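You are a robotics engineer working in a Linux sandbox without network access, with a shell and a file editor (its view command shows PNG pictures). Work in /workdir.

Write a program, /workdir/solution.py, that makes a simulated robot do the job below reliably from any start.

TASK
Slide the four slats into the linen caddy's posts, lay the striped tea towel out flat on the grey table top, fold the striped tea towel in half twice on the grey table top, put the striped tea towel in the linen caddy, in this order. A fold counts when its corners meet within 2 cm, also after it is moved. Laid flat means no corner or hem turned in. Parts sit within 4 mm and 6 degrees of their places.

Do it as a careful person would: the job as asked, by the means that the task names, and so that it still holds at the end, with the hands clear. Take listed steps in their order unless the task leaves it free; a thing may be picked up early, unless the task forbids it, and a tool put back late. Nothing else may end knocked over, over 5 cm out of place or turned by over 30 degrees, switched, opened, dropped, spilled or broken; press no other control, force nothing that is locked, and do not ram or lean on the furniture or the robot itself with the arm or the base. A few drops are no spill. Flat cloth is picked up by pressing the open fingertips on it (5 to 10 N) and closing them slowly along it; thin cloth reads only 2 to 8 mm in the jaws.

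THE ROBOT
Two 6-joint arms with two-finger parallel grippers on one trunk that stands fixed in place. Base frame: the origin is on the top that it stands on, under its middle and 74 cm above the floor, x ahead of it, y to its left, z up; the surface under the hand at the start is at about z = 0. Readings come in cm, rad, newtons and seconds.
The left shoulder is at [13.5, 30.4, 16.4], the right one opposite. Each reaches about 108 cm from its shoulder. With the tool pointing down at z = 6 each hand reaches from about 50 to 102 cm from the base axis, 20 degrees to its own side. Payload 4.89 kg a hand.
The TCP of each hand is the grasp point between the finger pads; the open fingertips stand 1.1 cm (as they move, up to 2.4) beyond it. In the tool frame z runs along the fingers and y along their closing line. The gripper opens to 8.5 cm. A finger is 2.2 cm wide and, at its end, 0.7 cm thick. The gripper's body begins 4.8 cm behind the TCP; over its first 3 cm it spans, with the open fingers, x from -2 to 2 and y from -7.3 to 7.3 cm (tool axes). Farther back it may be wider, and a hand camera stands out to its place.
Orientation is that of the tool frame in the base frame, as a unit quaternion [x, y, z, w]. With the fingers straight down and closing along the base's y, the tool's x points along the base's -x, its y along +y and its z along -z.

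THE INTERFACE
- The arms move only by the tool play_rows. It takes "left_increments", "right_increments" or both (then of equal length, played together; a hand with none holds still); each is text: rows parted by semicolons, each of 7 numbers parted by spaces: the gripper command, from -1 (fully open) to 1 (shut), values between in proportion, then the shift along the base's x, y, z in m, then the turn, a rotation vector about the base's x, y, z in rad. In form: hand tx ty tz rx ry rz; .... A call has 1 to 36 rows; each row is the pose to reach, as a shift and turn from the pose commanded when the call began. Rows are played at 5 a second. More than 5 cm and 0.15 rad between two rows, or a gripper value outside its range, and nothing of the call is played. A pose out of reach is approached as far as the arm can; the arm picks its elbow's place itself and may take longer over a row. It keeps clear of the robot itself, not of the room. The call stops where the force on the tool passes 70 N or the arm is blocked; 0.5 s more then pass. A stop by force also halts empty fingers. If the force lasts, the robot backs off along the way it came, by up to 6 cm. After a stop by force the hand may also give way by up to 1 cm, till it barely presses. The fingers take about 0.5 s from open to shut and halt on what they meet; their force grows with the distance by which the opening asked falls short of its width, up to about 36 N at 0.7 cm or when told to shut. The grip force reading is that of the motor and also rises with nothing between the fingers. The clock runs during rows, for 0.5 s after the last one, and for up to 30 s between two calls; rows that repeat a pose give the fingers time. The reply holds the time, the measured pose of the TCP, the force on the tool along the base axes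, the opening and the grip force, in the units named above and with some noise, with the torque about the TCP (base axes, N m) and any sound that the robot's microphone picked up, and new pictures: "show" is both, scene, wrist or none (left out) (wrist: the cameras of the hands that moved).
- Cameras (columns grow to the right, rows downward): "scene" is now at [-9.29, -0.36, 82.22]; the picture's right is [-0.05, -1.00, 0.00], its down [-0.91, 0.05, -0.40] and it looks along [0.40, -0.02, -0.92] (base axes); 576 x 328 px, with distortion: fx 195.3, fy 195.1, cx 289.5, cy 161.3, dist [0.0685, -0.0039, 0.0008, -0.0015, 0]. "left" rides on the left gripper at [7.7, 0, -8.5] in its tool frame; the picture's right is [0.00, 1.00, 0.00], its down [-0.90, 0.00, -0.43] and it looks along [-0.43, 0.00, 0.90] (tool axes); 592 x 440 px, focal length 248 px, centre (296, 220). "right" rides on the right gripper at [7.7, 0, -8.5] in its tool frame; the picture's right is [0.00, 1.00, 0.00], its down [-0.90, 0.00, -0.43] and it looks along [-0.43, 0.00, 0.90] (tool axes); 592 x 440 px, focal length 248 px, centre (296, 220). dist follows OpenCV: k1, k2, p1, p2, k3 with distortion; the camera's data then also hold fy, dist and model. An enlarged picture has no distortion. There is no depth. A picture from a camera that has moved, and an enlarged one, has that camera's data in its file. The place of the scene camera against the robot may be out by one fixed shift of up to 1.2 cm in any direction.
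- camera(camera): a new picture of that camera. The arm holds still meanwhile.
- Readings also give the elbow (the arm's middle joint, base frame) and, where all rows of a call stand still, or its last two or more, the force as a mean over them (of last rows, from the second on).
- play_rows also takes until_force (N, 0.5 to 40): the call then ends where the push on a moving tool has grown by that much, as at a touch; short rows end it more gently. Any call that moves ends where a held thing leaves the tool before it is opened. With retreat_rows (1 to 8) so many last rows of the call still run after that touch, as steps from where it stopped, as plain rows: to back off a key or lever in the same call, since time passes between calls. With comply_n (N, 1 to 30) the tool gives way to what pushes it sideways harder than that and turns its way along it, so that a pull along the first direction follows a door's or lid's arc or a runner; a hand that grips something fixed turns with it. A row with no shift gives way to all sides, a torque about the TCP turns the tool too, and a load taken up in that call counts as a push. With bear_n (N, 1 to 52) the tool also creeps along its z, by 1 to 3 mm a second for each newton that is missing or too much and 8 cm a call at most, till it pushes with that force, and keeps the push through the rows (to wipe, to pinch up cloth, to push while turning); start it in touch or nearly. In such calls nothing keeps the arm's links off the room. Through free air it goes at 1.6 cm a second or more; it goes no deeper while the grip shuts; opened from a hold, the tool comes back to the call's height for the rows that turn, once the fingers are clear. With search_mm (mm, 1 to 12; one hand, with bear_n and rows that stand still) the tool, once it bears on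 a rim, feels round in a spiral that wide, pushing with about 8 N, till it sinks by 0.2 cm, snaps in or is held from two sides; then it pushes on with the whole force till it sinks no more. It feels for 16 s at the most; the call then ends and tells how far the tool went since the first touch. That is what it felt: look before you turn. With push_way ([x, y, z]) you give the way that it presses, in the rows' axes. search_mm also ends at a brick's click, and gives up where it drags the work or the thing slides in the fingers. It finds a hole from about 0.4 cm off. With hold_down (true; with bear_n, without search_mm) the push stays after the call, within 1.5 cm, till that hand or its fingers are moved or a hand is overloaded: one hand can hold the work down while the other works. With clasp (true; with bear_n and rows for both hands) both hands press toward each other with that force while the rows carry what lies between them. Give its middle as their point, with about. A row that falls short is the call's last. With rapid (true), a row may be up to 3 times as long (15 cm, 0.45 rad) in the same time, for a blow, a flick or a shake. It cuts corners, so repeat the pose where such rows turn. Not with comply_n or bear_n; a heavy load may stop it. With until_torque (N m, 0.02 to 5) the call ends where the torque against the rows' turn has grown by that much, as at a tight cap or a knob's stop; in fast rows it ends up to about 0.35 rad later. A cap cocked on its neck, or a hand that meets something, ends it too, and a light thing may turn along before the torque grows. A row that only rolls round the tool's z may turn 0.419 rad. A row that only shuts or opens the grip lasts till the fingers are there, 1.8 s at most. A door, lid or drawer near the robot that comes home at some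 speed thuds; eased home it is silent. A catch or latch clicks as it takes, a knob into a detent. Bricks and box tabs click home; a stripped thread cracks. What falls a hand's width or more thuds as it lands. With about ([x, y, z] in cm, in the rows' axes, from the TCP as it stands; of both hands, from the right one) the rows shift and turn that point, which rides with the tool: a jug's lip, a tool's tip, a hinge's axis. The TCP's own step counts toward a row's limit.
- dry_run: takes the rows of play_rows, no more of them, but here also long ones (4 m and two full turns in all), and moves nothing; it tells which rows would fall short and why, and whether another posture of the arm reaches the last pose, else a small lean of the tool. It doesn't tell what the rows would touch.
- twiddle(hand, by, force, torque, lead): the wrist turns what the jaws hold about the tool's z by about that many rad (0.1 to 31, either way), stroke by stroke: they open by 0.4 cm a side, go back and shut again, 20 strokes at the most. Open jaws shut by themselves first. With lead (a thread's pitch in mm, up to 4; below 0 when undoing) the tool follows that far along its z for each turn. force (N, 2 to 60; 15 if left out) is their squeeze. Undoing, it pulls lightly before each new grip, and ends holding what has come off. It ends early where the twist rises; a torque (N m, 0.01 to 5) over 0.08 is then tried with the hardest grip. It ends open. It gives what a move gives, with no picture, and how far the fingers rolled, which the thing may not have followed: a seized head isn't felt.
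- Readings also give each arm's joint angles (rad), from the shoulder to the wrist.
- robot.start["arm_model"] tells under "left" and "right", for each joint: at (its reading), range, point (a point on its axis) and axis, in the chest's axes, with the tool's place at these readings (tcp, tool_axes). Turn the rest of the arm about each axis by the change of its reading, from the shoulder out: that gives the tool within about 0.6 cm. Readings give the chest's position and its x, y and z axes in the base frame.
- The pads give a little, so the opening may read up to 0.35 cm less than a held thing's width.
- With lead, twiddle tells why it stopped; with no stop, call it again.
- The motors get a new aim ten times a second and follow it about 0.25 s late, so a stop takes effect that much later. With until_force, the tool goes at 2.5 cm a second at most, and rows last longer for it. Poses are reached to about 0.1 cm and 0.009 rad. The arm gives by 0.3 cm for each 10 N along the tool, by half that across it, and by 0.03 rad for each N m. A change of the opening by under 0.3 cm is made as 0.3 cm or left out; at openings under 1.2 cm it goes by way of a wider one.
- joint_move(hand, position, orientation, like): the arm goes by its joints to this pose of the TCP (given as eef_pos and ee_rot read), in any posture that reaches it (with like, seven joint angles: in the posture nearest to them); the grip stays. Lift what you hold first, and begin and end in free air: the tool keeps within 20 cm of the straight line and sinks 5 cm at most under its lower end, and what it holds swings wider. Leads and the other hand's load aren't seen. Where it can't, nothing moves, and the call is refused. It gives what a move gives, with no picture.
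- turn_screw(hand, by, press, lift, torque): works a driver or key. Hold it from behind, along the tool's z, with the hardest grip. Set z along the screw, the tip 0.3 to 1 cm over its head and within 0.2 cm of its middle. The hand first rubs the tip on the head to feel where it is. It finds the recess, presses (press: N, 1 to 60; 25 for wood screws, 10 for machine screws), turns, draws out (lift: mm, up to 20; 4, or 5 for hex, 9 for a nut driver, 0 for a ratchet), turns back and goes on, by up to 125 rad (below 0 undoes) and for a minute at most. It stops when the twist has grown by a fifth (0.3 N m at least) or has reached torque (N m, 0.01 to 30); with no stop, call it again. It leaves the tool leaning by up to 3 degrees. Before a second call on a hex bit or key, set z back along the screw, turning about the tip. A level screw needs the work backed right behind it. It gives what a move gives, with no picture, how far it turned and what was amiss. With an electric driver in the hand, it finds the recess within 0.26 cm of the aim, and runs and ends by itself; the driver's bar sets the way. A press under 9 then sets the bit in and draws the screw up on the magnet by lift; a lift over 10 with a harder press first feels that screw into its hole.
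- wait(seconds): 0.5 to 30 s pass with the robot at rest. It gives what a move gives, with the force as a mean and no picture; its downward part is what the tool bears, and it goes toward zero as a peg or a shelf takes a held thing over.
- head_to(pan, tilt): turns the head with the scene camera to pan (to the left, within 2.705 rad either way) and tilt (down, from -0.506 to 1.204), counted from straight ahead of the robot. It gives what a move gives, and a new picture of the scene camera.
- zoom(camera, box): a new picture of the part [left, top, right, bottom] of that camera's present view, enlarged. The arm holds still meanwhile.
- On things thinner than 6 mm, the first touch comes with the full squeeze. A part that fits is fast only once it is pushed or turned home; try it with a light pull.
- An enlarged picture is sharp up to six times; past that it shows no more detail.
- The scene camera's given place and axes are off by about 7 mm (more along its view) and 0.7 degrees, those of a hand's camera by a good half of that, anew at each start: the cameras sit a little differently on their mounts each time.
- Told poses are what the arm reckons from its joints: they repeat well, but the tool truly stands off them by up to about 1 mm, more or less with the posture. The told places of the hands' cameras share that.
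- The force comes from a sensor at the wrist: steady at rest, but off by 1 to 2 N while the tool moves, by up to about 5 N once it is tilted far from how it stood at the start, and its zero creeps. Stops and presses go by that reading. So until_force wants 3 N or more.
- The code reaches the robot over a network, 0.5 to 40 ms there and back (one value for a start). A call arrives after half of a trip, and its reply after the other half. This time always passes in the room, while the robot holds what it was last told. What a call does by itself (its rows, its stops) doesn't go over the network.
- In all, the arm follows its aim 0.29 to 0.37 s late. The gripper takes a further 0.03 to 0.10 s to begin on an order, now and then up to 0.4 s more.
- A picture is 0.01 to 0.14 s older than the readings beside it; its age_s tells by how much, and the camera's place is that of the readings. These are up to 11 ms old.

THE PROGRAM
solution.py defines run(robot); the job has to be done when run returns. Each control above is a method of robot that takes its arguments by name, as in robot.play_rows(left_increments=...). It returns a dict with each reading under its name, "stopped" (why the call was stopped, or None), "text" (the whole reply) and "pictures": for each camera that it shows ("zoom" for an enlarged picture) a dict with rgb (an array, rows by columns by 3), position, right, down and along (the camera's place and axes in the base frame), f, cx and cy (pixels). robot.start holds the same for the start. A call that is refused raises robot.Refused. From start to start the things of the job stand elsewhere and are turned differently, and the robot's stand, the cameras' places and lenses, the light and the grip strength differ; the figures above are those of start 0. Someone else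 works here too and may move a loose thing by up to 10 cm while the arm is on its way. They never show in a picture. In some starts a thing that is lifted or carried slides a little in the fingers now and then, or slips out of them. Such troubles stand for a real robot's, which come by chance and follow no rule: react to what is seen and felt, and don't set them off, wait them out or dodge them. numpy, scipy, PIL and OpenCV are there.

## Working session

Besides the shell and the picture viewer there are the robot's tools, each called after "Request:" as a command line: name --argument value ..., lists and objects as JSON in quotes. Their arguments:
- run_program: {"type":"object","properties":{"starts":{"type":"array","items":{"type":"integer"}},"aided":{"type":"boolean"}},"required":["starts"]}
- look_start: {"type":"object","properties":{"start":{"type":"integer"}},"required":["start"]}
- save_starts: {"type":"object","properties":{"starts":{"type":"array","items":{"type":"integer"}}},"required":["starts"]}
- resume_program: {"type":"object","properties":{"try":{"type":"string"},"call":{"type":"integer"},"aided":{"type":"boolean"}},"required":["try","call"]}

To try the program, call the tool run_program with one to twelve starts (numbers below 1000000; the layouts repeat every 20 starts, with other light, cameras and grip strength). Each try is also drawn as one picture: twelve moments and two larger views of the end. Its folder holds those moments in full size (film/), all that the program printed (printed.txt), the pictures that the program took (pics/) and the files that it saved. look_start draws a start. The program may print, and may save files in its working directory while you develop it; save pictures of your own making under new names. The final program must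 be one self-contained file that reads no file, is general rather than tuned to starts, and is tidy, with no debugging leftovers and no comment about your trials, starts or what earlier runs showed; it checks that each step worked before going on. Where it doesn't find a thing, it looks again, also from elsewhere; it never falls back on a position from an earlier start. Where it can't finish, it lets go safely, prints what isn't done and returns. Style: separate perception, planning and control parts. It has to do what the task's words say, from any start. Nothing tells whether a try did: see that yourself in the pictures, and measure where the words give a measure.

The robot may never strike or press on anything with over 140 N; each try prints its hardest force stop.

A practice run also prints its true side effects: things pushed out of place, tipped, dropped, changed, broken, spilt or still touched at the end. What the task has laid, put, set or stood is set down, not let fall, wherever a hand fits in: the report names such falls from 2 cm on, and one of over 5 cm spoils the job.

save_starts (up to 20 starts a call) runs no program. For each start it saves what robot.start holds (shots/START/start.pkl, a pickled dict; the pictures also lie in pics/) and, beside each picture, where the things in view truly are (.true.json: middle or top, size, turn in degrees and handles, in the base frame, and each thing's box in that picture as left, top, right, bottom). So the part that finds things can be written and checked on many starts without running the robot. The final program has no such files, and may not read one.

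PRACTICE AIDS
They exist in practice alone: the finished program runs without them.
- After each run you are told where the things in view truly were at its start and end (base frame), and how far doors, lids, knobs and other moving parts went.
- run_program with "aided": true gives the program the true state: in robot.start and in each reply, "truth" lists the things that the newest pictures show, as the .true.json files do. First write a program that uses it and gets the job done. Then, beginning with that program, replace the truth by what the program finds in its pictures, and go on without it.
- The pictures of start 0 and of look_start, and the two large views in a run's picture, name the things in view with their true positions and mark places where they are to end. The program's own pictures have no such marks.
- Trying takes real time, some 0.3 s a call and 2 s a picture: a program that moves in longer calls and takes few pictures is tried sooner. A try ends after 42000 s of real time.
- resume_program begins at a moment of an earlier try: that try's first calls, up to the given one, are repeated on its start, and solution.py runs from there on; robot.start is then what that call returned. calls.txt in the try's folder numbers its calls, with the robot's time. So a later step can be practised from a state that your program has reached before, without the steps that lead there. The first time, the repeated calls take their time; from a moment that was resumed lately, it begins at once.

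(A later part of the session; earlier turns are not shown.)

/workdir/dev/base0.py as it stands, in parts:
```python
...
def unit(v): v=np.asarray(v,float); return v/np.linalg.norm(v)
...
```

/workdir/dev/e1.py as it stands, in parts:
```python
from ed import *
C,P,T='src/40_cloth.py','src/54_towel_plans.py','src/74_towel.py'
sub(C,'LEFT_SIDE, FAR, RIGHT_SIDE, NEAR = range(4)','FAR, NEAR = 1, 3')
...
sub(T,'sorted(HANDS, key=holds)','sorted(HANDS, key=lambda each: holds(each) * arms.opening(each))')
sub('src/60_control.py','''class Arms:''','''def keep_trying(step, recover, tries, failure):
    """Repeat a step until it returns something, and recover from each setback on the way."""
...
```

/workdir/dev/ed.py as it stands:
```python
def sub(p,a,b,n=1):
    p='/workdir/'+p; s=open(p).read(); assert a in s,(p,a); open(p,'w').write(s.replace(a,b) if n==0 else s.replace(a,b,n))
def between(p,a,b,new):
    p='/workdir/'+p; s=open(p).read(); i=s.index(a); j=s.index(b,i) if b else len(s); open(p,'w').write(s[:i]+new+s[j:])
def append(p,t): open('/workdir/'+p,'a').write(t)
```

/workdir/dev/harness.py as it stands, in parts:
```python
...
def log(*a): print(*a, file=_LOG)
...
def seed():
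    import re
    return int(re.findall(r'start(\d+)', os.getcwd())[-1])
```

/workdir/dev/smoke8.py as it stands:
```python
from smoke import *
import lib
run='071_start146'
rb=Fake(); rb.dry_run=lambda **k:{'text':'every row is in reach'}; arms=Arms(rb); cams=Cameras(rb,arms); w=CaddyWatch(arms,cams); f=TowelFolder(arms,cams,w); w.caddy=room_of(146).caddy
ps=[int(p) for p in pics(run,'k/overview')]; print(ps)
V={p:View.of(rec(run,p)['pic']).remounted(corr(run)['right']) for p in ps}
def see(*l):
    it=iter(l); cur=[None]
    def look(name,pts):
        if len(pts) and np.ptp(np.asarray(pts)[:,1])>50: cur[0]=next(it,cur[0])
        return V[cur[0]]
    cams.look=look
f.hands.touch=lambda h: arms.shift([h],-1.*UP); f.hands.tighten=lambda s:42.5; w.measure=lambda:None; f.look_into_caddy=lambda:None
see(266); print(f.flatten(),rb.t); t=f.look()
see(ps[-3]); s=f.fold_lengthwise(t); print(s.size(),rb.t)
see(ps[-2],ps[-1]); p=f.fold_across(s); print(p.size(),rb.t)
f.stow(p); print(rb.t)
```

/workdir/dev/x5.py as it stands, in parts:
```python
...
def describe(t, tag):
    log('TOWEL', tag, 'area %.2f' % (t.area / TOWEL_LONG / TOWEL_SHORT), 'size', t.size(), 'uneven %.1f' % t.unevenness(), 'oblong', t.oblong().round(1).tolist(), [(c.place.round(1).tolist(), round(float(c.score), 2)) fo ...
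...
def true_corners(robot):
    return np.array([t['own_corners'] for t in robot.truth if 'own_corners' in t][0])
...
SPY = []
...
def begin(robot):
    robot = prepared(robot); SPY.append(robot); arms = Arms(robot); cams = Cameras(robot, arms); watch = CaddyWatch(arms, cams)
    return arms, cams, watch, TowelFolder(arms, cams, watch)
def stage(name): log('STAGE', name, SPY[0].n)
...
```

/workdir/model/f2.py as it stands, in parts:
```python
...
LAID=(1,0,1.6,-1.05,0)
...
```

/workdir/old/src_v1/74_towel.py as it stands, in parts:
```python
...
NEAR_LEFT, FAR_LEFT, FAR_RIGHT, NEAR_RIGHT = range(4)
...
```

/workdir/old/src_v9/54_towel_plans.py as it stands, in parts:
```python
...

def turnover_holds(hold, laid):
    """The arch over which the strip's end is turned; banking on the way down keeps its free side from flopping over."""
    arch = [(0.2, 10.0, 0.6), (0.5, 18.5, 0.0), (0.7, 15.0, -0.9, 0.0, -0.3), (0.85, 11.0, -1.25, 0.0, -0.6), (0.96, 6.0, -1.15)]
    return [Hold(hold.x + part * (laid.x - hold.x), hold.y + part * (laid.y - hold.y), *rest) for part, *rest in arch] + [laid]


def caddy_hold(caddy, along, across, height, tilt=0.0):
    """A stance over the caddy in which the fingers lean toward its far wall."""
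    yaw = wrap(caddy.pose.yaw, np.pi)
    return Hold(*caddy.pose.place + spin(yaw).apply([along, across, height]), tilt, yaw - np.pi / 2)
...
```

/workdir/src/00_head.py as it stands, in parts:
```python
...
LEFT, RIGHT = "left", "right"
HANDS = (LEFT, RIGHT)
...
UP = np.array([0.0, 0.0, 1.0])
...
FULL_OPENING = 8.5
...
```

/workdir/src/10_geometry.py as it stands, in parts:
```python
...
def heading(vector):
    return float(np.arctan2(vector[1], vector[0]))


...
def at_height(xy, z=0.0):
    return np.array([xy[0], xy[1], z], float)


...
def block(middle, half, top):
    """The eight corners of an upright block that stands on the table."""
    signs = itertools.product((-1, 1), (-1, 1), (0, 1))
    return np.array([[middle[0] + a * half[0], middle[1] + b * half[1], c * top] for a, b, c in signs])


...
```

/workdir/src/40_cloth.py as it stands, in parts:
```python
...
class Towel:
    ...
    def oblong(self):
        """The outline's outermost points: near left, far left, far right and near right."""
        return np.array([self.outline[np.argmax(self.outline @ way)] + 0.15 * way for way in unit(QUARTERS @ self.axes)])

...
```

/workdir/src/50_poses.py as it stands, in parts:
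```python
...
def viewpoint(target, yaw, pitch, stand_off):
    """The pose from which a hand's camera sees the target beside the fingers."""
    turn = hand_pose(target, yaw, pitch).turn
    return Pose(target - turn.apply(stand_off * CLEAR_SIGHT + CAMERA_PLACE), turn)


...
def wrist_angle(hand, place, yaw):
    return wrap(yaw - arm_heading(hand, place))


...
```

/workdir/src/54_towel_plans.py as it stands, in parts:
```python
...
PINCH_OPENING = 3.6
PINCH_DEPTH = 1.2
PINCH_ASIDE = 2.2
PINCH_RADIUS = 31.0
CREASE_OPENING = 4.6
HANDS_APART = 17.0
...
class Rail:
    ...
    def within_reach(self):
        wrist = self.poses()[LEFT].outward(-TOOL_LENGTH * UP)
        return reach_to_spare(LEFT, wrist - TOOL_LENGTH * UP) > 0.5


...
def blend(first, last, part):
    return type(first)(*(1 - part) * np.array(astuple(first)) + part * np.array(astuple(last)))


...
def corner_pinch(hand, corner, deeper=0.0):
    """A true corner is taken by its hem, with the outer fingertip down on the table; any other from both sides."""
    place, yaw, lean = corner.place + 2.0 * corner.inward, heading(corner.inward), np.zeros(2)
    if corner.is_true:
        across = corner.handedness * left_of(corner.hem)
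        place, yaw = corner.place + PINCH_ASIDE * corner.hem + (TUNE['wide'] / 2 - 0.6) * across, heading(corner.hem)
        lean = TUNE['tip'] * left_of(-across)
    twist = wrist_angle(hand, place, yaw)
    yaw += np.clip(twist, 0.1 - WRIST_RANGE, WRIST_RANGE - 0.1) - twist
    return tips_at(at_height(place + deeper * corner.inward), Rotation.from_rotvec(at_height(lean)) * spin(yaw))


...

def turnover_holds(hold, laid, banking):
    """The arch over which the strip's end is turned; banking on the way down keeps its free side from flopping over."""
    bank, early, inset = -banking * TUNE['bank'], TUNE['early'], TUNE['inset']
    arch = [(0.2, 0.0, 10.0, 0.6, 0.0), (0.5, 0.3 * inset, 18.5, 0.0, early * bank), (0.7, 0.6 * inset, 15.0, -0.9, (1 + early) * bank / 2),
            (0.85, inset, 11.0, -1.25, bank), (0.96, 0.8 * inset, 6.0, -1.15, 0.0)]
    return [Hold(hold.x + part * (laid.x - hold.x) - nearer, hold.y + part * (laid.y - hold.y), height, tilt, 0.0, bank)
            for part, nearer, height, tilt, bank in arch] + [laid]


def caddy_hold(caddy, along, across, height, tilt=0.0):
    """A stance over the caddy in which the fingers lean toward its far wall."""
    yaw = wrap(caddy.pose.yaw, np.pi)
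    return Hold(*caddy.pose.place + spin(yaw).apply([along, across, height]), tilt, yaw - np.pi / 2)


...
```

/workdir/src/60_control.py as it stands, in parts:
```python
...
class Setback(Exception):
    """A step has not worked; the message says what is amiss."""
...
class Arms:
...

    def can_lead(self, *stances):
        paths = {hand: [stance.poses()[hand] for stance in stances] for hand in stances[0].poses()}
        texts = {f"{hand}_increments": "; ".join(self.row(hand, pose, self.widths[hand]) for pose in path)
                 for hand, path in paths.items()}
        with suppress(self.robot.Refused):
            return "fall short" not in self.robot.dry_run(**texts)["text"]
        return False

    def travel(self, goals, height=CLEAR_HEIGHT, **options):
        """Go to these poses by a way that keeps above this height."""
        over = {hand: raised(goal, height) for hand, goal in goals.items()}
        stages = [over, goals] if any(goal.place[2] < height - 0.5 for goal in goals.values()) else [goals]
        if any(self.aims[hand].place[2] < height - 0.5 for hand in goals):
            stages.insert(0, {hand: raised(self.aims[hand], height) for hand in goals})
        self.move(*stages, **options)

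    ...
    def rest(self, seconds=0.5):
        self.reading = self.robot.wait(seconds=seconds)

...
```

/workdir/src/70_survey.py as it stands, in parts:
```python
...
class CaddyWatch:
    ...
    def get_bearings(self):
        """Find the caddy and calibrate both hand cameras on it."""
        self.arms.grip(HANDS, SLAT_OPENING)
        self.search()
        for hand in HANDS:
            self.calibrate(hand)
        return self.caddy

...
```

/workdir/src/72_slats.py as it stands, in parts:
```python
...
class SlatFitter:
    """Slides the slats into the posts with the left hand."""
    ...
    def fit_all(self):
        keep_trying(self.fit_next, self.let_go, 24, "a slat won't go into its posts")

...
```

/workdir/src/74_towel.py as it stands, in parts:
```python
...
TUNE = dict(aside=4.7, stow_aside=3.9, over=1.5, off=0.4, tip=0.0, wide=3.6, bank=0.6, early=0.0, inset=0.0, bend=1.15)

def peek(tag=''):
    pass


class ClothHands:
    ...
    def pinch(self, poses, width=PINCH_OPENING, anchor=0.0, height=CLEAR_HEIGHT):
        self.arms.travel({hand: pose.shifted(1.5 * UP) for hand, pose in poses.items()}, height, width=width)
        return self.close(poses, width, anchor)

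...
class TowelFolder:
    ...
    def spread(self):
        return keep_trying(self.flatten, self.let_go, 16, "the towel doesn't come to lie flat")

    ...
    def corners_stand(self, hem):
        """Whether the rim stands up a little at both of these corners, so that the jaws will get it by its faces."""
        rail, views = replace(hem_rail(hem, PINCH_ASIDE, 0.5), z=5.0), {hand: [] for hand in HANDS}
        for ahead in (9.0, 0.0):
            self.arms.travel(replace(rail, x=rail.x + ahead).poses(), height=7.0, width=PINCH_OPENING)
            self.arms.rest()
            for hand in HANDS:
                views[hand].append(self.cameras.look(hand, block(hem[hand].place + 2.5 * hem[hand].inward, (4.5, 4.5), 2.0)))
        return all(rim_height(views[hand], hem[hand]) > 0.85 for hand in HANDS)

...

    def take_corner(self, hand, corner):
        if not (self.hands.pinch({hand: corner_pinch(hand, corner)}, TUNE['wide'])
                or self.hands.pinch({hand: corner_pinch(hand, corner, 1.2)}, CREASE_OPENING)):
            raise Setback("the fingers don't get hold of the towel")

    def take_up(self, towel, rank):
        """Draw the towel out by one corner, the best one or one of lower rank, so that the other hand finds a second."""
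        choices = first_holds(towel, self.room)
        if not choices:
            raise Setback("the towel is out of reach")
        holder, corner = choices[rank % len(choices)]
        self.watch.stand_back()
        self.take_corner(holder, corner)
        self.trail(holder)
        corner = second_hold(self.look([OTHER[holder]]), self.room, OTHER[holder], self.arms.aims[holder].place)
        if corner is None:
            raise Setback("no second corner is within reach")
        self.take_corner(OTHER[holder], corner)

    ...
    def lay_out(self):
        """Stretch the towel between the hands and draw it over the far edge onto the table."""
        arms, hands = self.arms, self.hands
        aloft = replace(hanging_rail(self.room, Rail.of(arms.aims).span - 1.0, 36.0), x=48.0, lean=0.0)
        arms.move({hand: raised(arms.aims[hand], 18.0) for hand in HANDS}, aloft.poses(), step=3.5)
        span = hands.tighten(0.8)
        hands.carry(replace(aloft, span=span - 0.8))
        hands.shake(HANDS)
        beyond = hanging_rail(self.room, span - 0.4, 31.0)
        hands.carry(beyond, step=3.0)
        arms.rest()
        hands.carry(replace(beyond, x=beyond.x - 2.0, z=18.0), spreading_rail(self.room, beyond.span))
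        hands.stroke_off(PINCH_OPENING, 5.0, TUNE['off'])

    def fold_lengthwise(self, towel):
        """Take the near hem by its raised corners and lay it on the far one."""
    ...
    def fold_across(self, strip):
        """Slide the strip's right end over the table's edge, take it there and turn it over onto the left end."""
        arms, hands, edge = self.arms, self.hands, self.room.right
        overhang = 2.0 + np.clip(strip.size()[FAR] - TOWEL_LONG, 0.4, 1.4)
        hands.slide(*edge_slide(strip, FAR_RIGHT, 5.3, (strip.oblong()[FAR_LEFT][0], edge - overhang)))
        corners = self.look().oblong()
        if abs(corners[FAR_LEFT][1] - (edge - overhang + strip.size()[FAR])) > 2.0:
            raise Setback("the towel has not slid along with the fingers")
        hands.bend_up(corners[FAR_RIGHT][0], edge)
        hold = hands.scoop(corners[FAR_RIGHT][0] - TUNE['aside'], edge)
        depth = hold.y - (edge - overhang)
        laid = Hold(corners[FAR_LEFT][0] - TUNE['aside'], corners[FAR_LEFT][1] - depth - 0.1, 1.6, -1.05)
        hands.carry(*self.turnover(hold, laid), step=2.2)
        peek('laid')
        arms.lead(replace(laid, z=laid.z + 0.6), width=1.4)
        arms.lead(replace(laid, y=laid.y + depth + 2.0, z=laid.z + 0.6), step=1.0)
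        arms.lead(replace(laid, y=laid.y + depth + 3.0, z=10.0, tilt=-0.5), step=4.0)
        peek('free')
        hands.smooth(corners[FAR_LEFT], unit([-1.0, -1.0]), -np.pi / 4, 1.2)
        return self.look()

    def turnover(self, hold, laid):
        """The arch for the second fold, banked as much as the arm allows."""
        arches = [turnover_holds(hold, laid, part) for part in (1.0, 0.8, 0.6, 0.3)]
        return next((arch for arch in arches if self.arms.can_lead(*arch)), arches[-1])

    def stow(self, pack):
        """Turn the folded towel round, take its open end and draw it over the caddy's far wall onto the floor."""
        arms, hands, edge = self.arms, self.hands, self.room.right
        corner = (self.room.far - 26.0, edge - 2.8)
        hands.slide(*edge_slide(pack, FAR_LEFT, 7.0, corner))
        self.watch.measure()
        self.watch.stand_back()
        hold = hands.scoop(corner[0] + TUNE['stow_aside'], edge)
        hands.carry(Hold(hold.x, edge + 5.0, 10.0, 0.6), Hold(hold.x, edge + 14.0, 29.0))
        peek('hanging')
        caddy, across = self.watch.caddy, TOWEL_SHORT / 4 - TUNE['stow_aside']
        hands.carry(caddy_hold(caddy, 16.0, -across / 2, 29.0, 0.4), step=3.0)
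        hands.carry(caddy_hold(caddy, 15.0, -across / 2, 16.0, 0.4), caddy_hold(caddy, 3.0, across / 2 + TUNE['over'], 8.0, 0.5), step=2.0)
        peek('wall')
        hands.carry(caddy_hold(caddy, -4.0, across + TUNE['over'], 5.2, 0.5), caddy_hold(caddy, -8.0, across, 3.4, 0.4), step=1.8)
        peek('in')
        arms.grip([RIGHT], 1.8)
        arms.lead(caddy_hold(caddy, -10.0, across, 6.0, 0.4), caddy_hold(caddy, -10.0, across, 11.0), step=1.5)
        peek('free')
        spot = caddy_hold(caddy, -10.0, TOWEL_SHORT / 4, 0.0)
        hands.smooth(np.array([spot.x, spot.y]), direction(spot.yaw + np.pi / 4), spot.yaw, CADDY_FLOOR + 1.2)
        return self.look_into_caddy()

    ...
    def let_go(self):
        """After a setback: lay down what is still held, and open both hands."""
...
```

View /workdir/v/a.png

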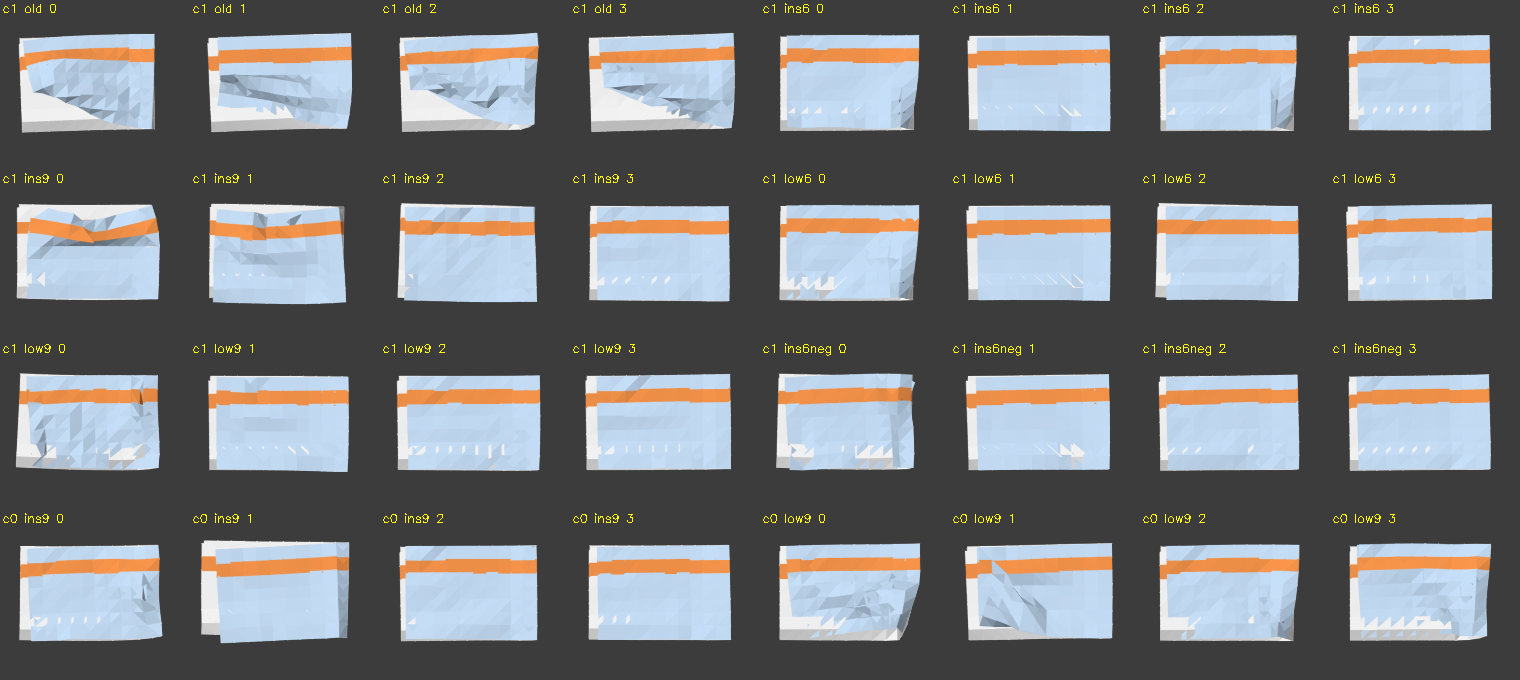

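```bash
cd /workdir; cat dev/ed.py; cat dev/y7.py; cat build.sh; cat src/70_survey.py
```

```text
def sub(p,a,b,n=1):
    p='/workdir/'+p; s=open(p).read(); assert a in s,(p,a); open(p,'w').write(s.replace(a,b) if n==0 else s.replace(a,b,n))
def between(p,a,b,new):
    p='/workdir/'+p; s=open(p).read(); i=s.index(a); j=s.index(b,i) if b else len(s); open(p,'w').write(s[:i]+new+s[j:])
def append(p,t): open('/workdir/'+p,'a').write(t)
T0 = time.time()
class TooSlow(Exception): pass
def go(robot):
    arms, cams, watch, f = begin(robot)
    watch.get_bearings()
    for h in HANDS: log('CORR', h, *cams.corrections[h])
    fitter = SlatFitter(arms, cams, watch); fitter.fit_all(); log('CADDY', *watch.caddy.pose.place, watch.caddy.pose.yaw); stage('slats')
    fetch = f.fetch
    def timed(*a):
        if time.time() - T0 > 50 * 60: raise TooSlow()
        return fetch(*a)
    f.fetch = timed
    for k in range(5):
        TUNE.update(rim=[3.0, 3.6][(seed() + k) % 2], off=[0.4, 0.7][(seed() // 2 + k) % 2])
        log('TEST', TUNE)
        try:
            t = f.spread(); stage('flat')
            t = f.fold_lengthwise(t); stage('fold1')
            t = f.fold_across(t); stage('fold2')
            t = f.stow(t); t and describe(t, 'caddy'); stage('stowed')
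            return
        except Setback as e:
            print('ROUND FAILED', e); log('SETBACK', e); f.let_go()
        except TooSlow:
            return
#!/bin/bash
# usage: build.sh [experiment]   (no argument: the final program)
cd /workdir
if [ -z "$1" ]; then cat src/*.py > solution.py; else cat src/*.py dev/harness.py dev/common.py dev/$1.py > solution.py; fi
python3 -m py_compile solution.py && wc -l solution.py
mkdir -p /tmp/099_start1 && cd /tmp/099_start1 && python3 -c "import runpy; runpy.run_path('/workdir/solution.py')['run']; print('loads')"


# ======================================================================================
# The job: keeping track of the caddy
# ======================================================================================

OUT_OF_SIGHT = {LEFT: hand_pose([58.0, 30.0, 36.0], 0.0), RIGHT: hand_pose([58.0, -12.0, 36.0], 0.0)}
OUT_OF_THE_WAY = {LEFT: hand_pose([48.0, 54.0, 30.0], 0.0), RIGHT: hand_pose([48.0, -42.0, 30.0], 0.0)}
FAR_ASIDE = OUT_OF_THE_WAY | {RIGHT: hand_pose([48.0, -66.0, 30.0], 0.0)}
WORK_AREA = block((45.0, -3.0), (30.0, 62.0), POST_TOP)


class CaddyWatch:
    """Knows where the caddy is, which of its sides are filled, and where the loose slats are."""

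    def __init__(self, arms, cameras):
        self.arms, self.cameras = arms, cameras
        self.caddy = None
        self.filled = set()
        self.loose = []

    def get_bearings(self):
        """Find the caddy and calibrate both hand cameras on it."""
        self.arms.grip(HANDS, SLAT_OPENING)
        self.search()
        for hand in HANDS:
            self.calibrate(hand)
        return self.caddy

    def stand_back(self):
        self.arms.travel(OUT_OF_THE_WAY)

    def seated(self, caddy=None):
        return [slots(caddy or self.caddy)[side] for side in sorted(self.filled)]

    def overview(self):
        self.arms.travel(OUT_OF_SIGHT)
        return self.cameras.look("scene", WORK_AREA)

    def view_from(self, hand, pose, points):
        self.arms.travel(OUT_OF_THE_WAY | {hand: pose})
        self.arms.rest()
        return self.cameras.look(hand, points)

    def search(self):
        """Find the caddy roughly: from the head, or failing that from a hand."""
        caddy = spot_caddy(self.overview())
        for y in (10.0, 35.0, -15.0):
            caddy = caddy or spot_caddy(self.view_from(LEFT, viewpoint([45.0, y, 0.0], 0.0, 0.1, 46.0), WORK_AREA))
        if caddy is None:
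            raise Setback("the caddy is not to be seen")
        self.caddy = self.turned_like_before(caddy)

    def turned_like_before(self, caddy):
        before = self.caddy.pose.yaw if self.caddy else 0.0
        return caddy.at(Pose(caddy.pose.place, spin(before + wrap(caddy.pose.yaw - before, np.pi))))

    def surroundings(self):
        return self.caddy.pose.outward(block((0.0, 0.0), CADDY_HALF + 2.5, POST_TOP))

    def sighting(self, view, freedom, least=0.75):
        """The caddy fitted to a picture, from where it was or else from where it is spotted."""
        for spot in (lambda _: self.caddy, spot_caddy):
            guess = spot(view)
            if guess is not None:
                guess = self.turned_like_before(guess)
                fit = fit_body([view], guess, freedom, [*self.seated(guess), *self.loose])
                if fit.agreement > least:
                    return fit
        return None

    def viewpoints(self, hand):
        """Poses round the caddy from which this hand sees it; those farther aside come first."""
        for aside, yaw, side in itertools.product((15.0, 6.0), (0.0, -np.pi / 2, -np.pi / 4), (1, -1)):
            yaw *= SIDE[hand]
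            pose = viewpoint(self.caddy.pose.place + at_height(side * aside * left_of(direction(yaw)), 3.0), yaw, 0.1, 36.0)
            if within_reach(hand, pose.place) and distance(pose.place, OUT_OF_THE_WAY[OTHER[hand]].place) > 20.0:
                yield pose

    def calibrate(self, hand):
        """Look at the caddy from several sides to learn how this hand's camera is mounted."""
        correction = self.cameras.corrections[hand] = np.zeros(6)
        views = [self.view_from(hand, pose, self.surroundings()) for pose in itertools.islice(self.viewpoints(hand), 4)]
        for least in (0.5, 0.75):
            fits = [self.sighting(view.remounted(correction), NEARLY_ON_TABLE, least) for view in views]
            sightings = [replace(fit.matches[0], view=view) for view, fit in zip(views, fits) if fit]
            correction, caddy, error = calibrate(sightings, self.caddy)
        if len(sightings) < 3 or error > 0.6:
            raise Setback(f"the {hand} camera's views of the caddy don't agree")
        self.cameras.corrections[hand], self.caddy = correction, caddy

    def measure(self, hand=LEFT, aside=0.0):
        """Look at the caddy from above and take its place from that."""
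        for _ in range(2):
            pose = viewpoint(self.caddy.pose.place + [0.0, aside, 3.0], 0.0, 0.1, 38.0)
            view = self.view_from(hand, pose, self.surroundings())
            fit = self.sighting(view, ON_TABLE)
            if fit:
                self.caddy = fit.body
                return view
            self.search()
        raise Setback("the caddy can't be made out clearly")

    def check_slats(self):
        """Measure the caddy and forget every slat that isn't where it should be."""
        view = self.measure(aside=5.0)
        for side in sorted(self.filled):
            slot = slots(self.caddy)[side]
            others = [self.caddy, *self.loose, *(slots(self.caddy)[other] for other in self.filled - {side})]
            fit = fit_body([view], slot, ON_TABLE / 20, others, 5)
            if fit.agreement < 0.5 or not fit.body.pose.near(slot.pose, SLAT_THICKNESS + 0.2, 0.1):
                self.filled.remove(side)
        if self.loose:
            view = self.cameras.look(LEFT, np.concatenate([slat.corners() for slat in self.loose]))
            fits = [fit_body([view], slat, ON_TABLE / 10, self.beside(slat), 5) for slat in self.loose]
            self.loose = [slat for slat, fit in zip(self.loose, fits) if fit.agreement > 0.5]

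    def beside(self, slat):
        return [self.caddy, *self.seated(), *(other for other in self.loose if other is not slat)]

    def missing(self):
        """The lengths of the slats that aren't accounted for."""
        return set(Counter(map(slat_length, slots(self.caddy))) - Counter(map(slat_length, self.seated() + self.loose)))

    def inspect(self, place, yaw):
        """Look for slats round a place, from above it and from both sides of this direction."""
        middle, yaw = at_height(place, 2.0), easier_yaw(LEFT, place, yaw)
        poses = [viewpoint(middle + at_height(aside * left_of(direction(yaw))), yaw, 0.1, 40.0)
                 for aside in np.linspace(-18.0, 18.0, 13)]
        poses = [pose for pose in poses if within_reach(LEFT, pose.place)]
        if len(poses) < 5:
            return
        above = min(poses[2:-2], key=lambda pose: distance(pose.place, middle))
        views = [self.view_from(LEFT, pose, block(place, (18.0, 18.0), POST_TOP))
                 for pose in (poses[0], above, poses[-1])]
        while self.missing():
            found = find_slats(views, middle, self.caddy, self.seated() + self.loose, self.missing())
            known = len(self.filled) + len(self.loose)
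            for slat in found:
                sides = {side for side, slot in enumerate(slots(self.caddy)) if sits_in(slat, slot)}
                self.filled |= sides
                self.loose += [] if sides or slat_length(slat) not in self.missing() else [slat]
            if len(self.filled) + len(self.loose) == known:
                break

    def take_stock(self, last_seen=None):
        """Account for all four slats, looking first where one was last seen and then everywhere."""
        self.check_slats()
        if self.missing() and last_seen is not None:
            self.inspect(last_seen.place, last_seen.yaw)
        if self.missing():
            known = [*self.seated(), *self.loose]
            patches = spot_green(self.overview())
            patches.sort(key=lambda patch: any(slat.gap([at_height(patch[0], 3.0)]) < 3.0 for slat in known))
            for place, yaw in patches:
                if self.missing():
                    self.inspect(place, yaw)
```

```bash
cd /workdir; python - <<'E'
import sys; sys.path.insert(0,'dev')
from ed import *
p='src/54_towel_plans.py'
sub(p,"CREASE_OPENING = 4.6","CORNER_OPENING = 4.9"); sub(p,"CREASE_OPENING","CORNER_OPENING",0)
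sub(p,"PINCH_DEPTH = 1.2\n","")
sub(p,"(TUNE['wide'] / 2 - 0.6)","(CORNER_OPENING / 2 - 0.6)"); sub(p,"TUNE['tip']","0.05")
between(p,"def turnover_holds","def caddy_hold",'''def turnover_holds(hold, laid):
    """The arch over which the strip's end is turned. It comes down from the near side, which draws the free side flat."""
    arch = [(0.2, 0.0, 10.0, 0.6), (0.5, 0.33, 17.0, 0.0), (0.68, 0.85, 13.0, -0.6), (0.8, 1.0, 8.0, -1.0),
            (0.91, 0.33, 4.5, -1.05), (0.97, 0.0, 3.2, -1.05)]
    return [replace(blend(hold, laid, part), x=blend(hold, laid, part).x - TUNE['inset'] * nearer, z=height, tilt=tilt)
            for part, nearer, height, tilt in arch] + [laid]


''')
p='src/74_towel.py'
between(p,"TUNE = ","def peek","TUNE = dict(aside=2.8, stow_aside=3.9, over=1.5, inset=7.0, bend=1.15)\n\n\n")
sub(p,"TUNE['off']","0.4"); sub(p,"TUNE['wide']","CORNER_OPENING",0); sub(p,"CREASE_OPENING","CORNER_OPENING",0)
sub(p,"> 0.85 for hand","> 0.7 for hand")
between(p,"    def take_corner","    def take_up",'''    def take_corner(self, hand, corner):
        if not any(self.hands.pinch({hand: corner_pinch(hand, corner, deeper)}, CORNER_OPENING) for deeper in (0.0, 1.2)):
            raise Setback("the fingers don't get hold of the towel")

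''')
between(p,"    def turnover(self","    def stow","")
sub(p,"self.turnover(hold, laid)","turnover_holds(hold, laid)")
between('src/60_control.py',"    def can_lead","    def travel","")
E
cat > dev/y11.py <<'E'
T0 = time.time()
class TooSlow(Exception): pass
def minutes(): return (time.time() - T0) / 60
_rim = rim_height
def rim_height(views, corner):
    c = true_corners(SPY[0]); z = c[np.argmin(np.linalg.norm(c[:, :2] - corner.place, axis=1)), 2]; h = _rim(views, corner)
    log('RIM', SPY[0].n, *corner.place, *corner.hem, *corner.edge, z); log('RIMH', z, round(h, 2))
    return h
def closeups(arms, cams, corner, out, tag, z=0.0):
    "two looks at a stack of corners; out = the way from the pack's middle to the corner"
    for k, (yaw, pitch, off) in enumerate(((heading(out), 0.13, 19.0), (heading(-out), -0.5, 19.0))):
        if abs(wrist_angle(RIGHT, corner, yaw)) > 2.8: continue
        pose = viewpoint(at_height(corner - 2.0 * out, z), yaw, pitch, off + (5.0 if z else 0.0))
        if not within_reach(RIGHT, pose.place): continue
        try: arms.travel({RIGHT: pose}, height=14.0, width=FULL_OPENING)
        except Setback: continue
        arms.rest(); log('CLOSE', tag, k, *corner)
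        cams.look(RIGHT, block(corner - 2.0 * out, (6, 6), 1.0) + z * UP)
def go(robot):
    arms, cams, watch, f = begin(robot)
    watch.get_bearings()
    for h in HANDS: log('CORR', h, *cams.corrections[h])
    fitter = SlatFitter(arms, cams, watch); fitter.fit_all(); log('CADDY', *watch.caddy.pose.place, watch.caddy.pose.yaw); stage('slats')
    fetch = f.fetch
    def timed(*a):
        if minutes() > 50: raise TooSlow()
        return fetch(*a)
    f.fetch = timed
    for k in range(5):
        n = seed() + k
        TUNE.update(aside=[2.3, 3.1][n % 2], inset=[6.0, 8.0][n // 2 % 2], stow_aside=[3.9, 3.0, 2.3][n % 3])
        log('TEST', TUNE)
        try:
            t = f.spread(); stage('flat')
            t = f.fold_lengthwise(t); stage('fold1')
            t = f.fold_across(t); stage('fold2')
            closeups(arms, cams, t.oblong()[FAR_LEFT], unit([1.0, 1.0]), 'fold2')
            t = f.stow(t); t and describe(t, 'caddy'); stage('stowed')
            if minutes() > 42: return
        except Setback as e:
            print('ROUND FAILED', e); log('SETBACK', e); f.let_go()
        except TooSlow:
            return
E
./build.sh y11; cd dev; timeout 300 python smoke8.py 2>&1 | tail -5
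cd ../model; cat > s4.py <<'E'
from f2 import *
import pickle
P=[dict(k=1.5e-5,flip=1,mu=2,mut=1.),dict(k=2e-5,flip=0,mu=2,mut=1.),dict(k=2e-5,flip=1,mu=1.5,mut=1.,yld=.6),dict(k=3e-5,flip=1,mu=2,mut=1.),dict(k=3e-5,flip=2,mu=2,mut=1.),dict(k=3e-5,flip=0,mu=1.1,mut=1.)]
def arch(v):
    i,p,z,i2,z2,b,t1=v
    return [(0.2,0,10,.6,0),(.5,i/3,17,t1,0),((p+.56)/2,.85*i,(z+18)/2,-.6,b),(p,i,z,-1,b),((p+1.02)/2,i*i2,z2,-1.05,b),(.97,0,3.2,-1.05,b/2),LAID]
if __name__=='__main__':
    from multiprocessing import Pool
    rng=np.random.default_rng(0); t0=time.time(); out=[]
    with Pool(1) as pool:
      while time.time()-t0<3300:
        v=np.round([rng.uniform(5,10),rng.uniform(.72,.9),rng.uniform(6,12),rng.uniform(.2,.6),rng.uniform(3.5,7),rng.uniform(-.3,.3),rng.uniform(-.4,.3)],2)
        r=[x[1] for x in pool.map(trial,[('',p,k%2 if k>1 else 1,arch(v)) for k,p in enumerate(P)])]
        out.append((v,r)); pickle.dump(out,open('s4.pkl','wb'))
E
nohup nice -n 10 python s4.py > s4.log 2>&1 &
```

```text
2198 solution.py
loads
far left [np.float64(69.259), np.float64(-10.449999999999998), np.float64(33.422000000000004)]
None 45.1
[15.57  46.019 15.78  46.824] 78.50000000000001
[16.009 22.744 16.367 22.952] 148.60000000000005
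209.10000000000008
```

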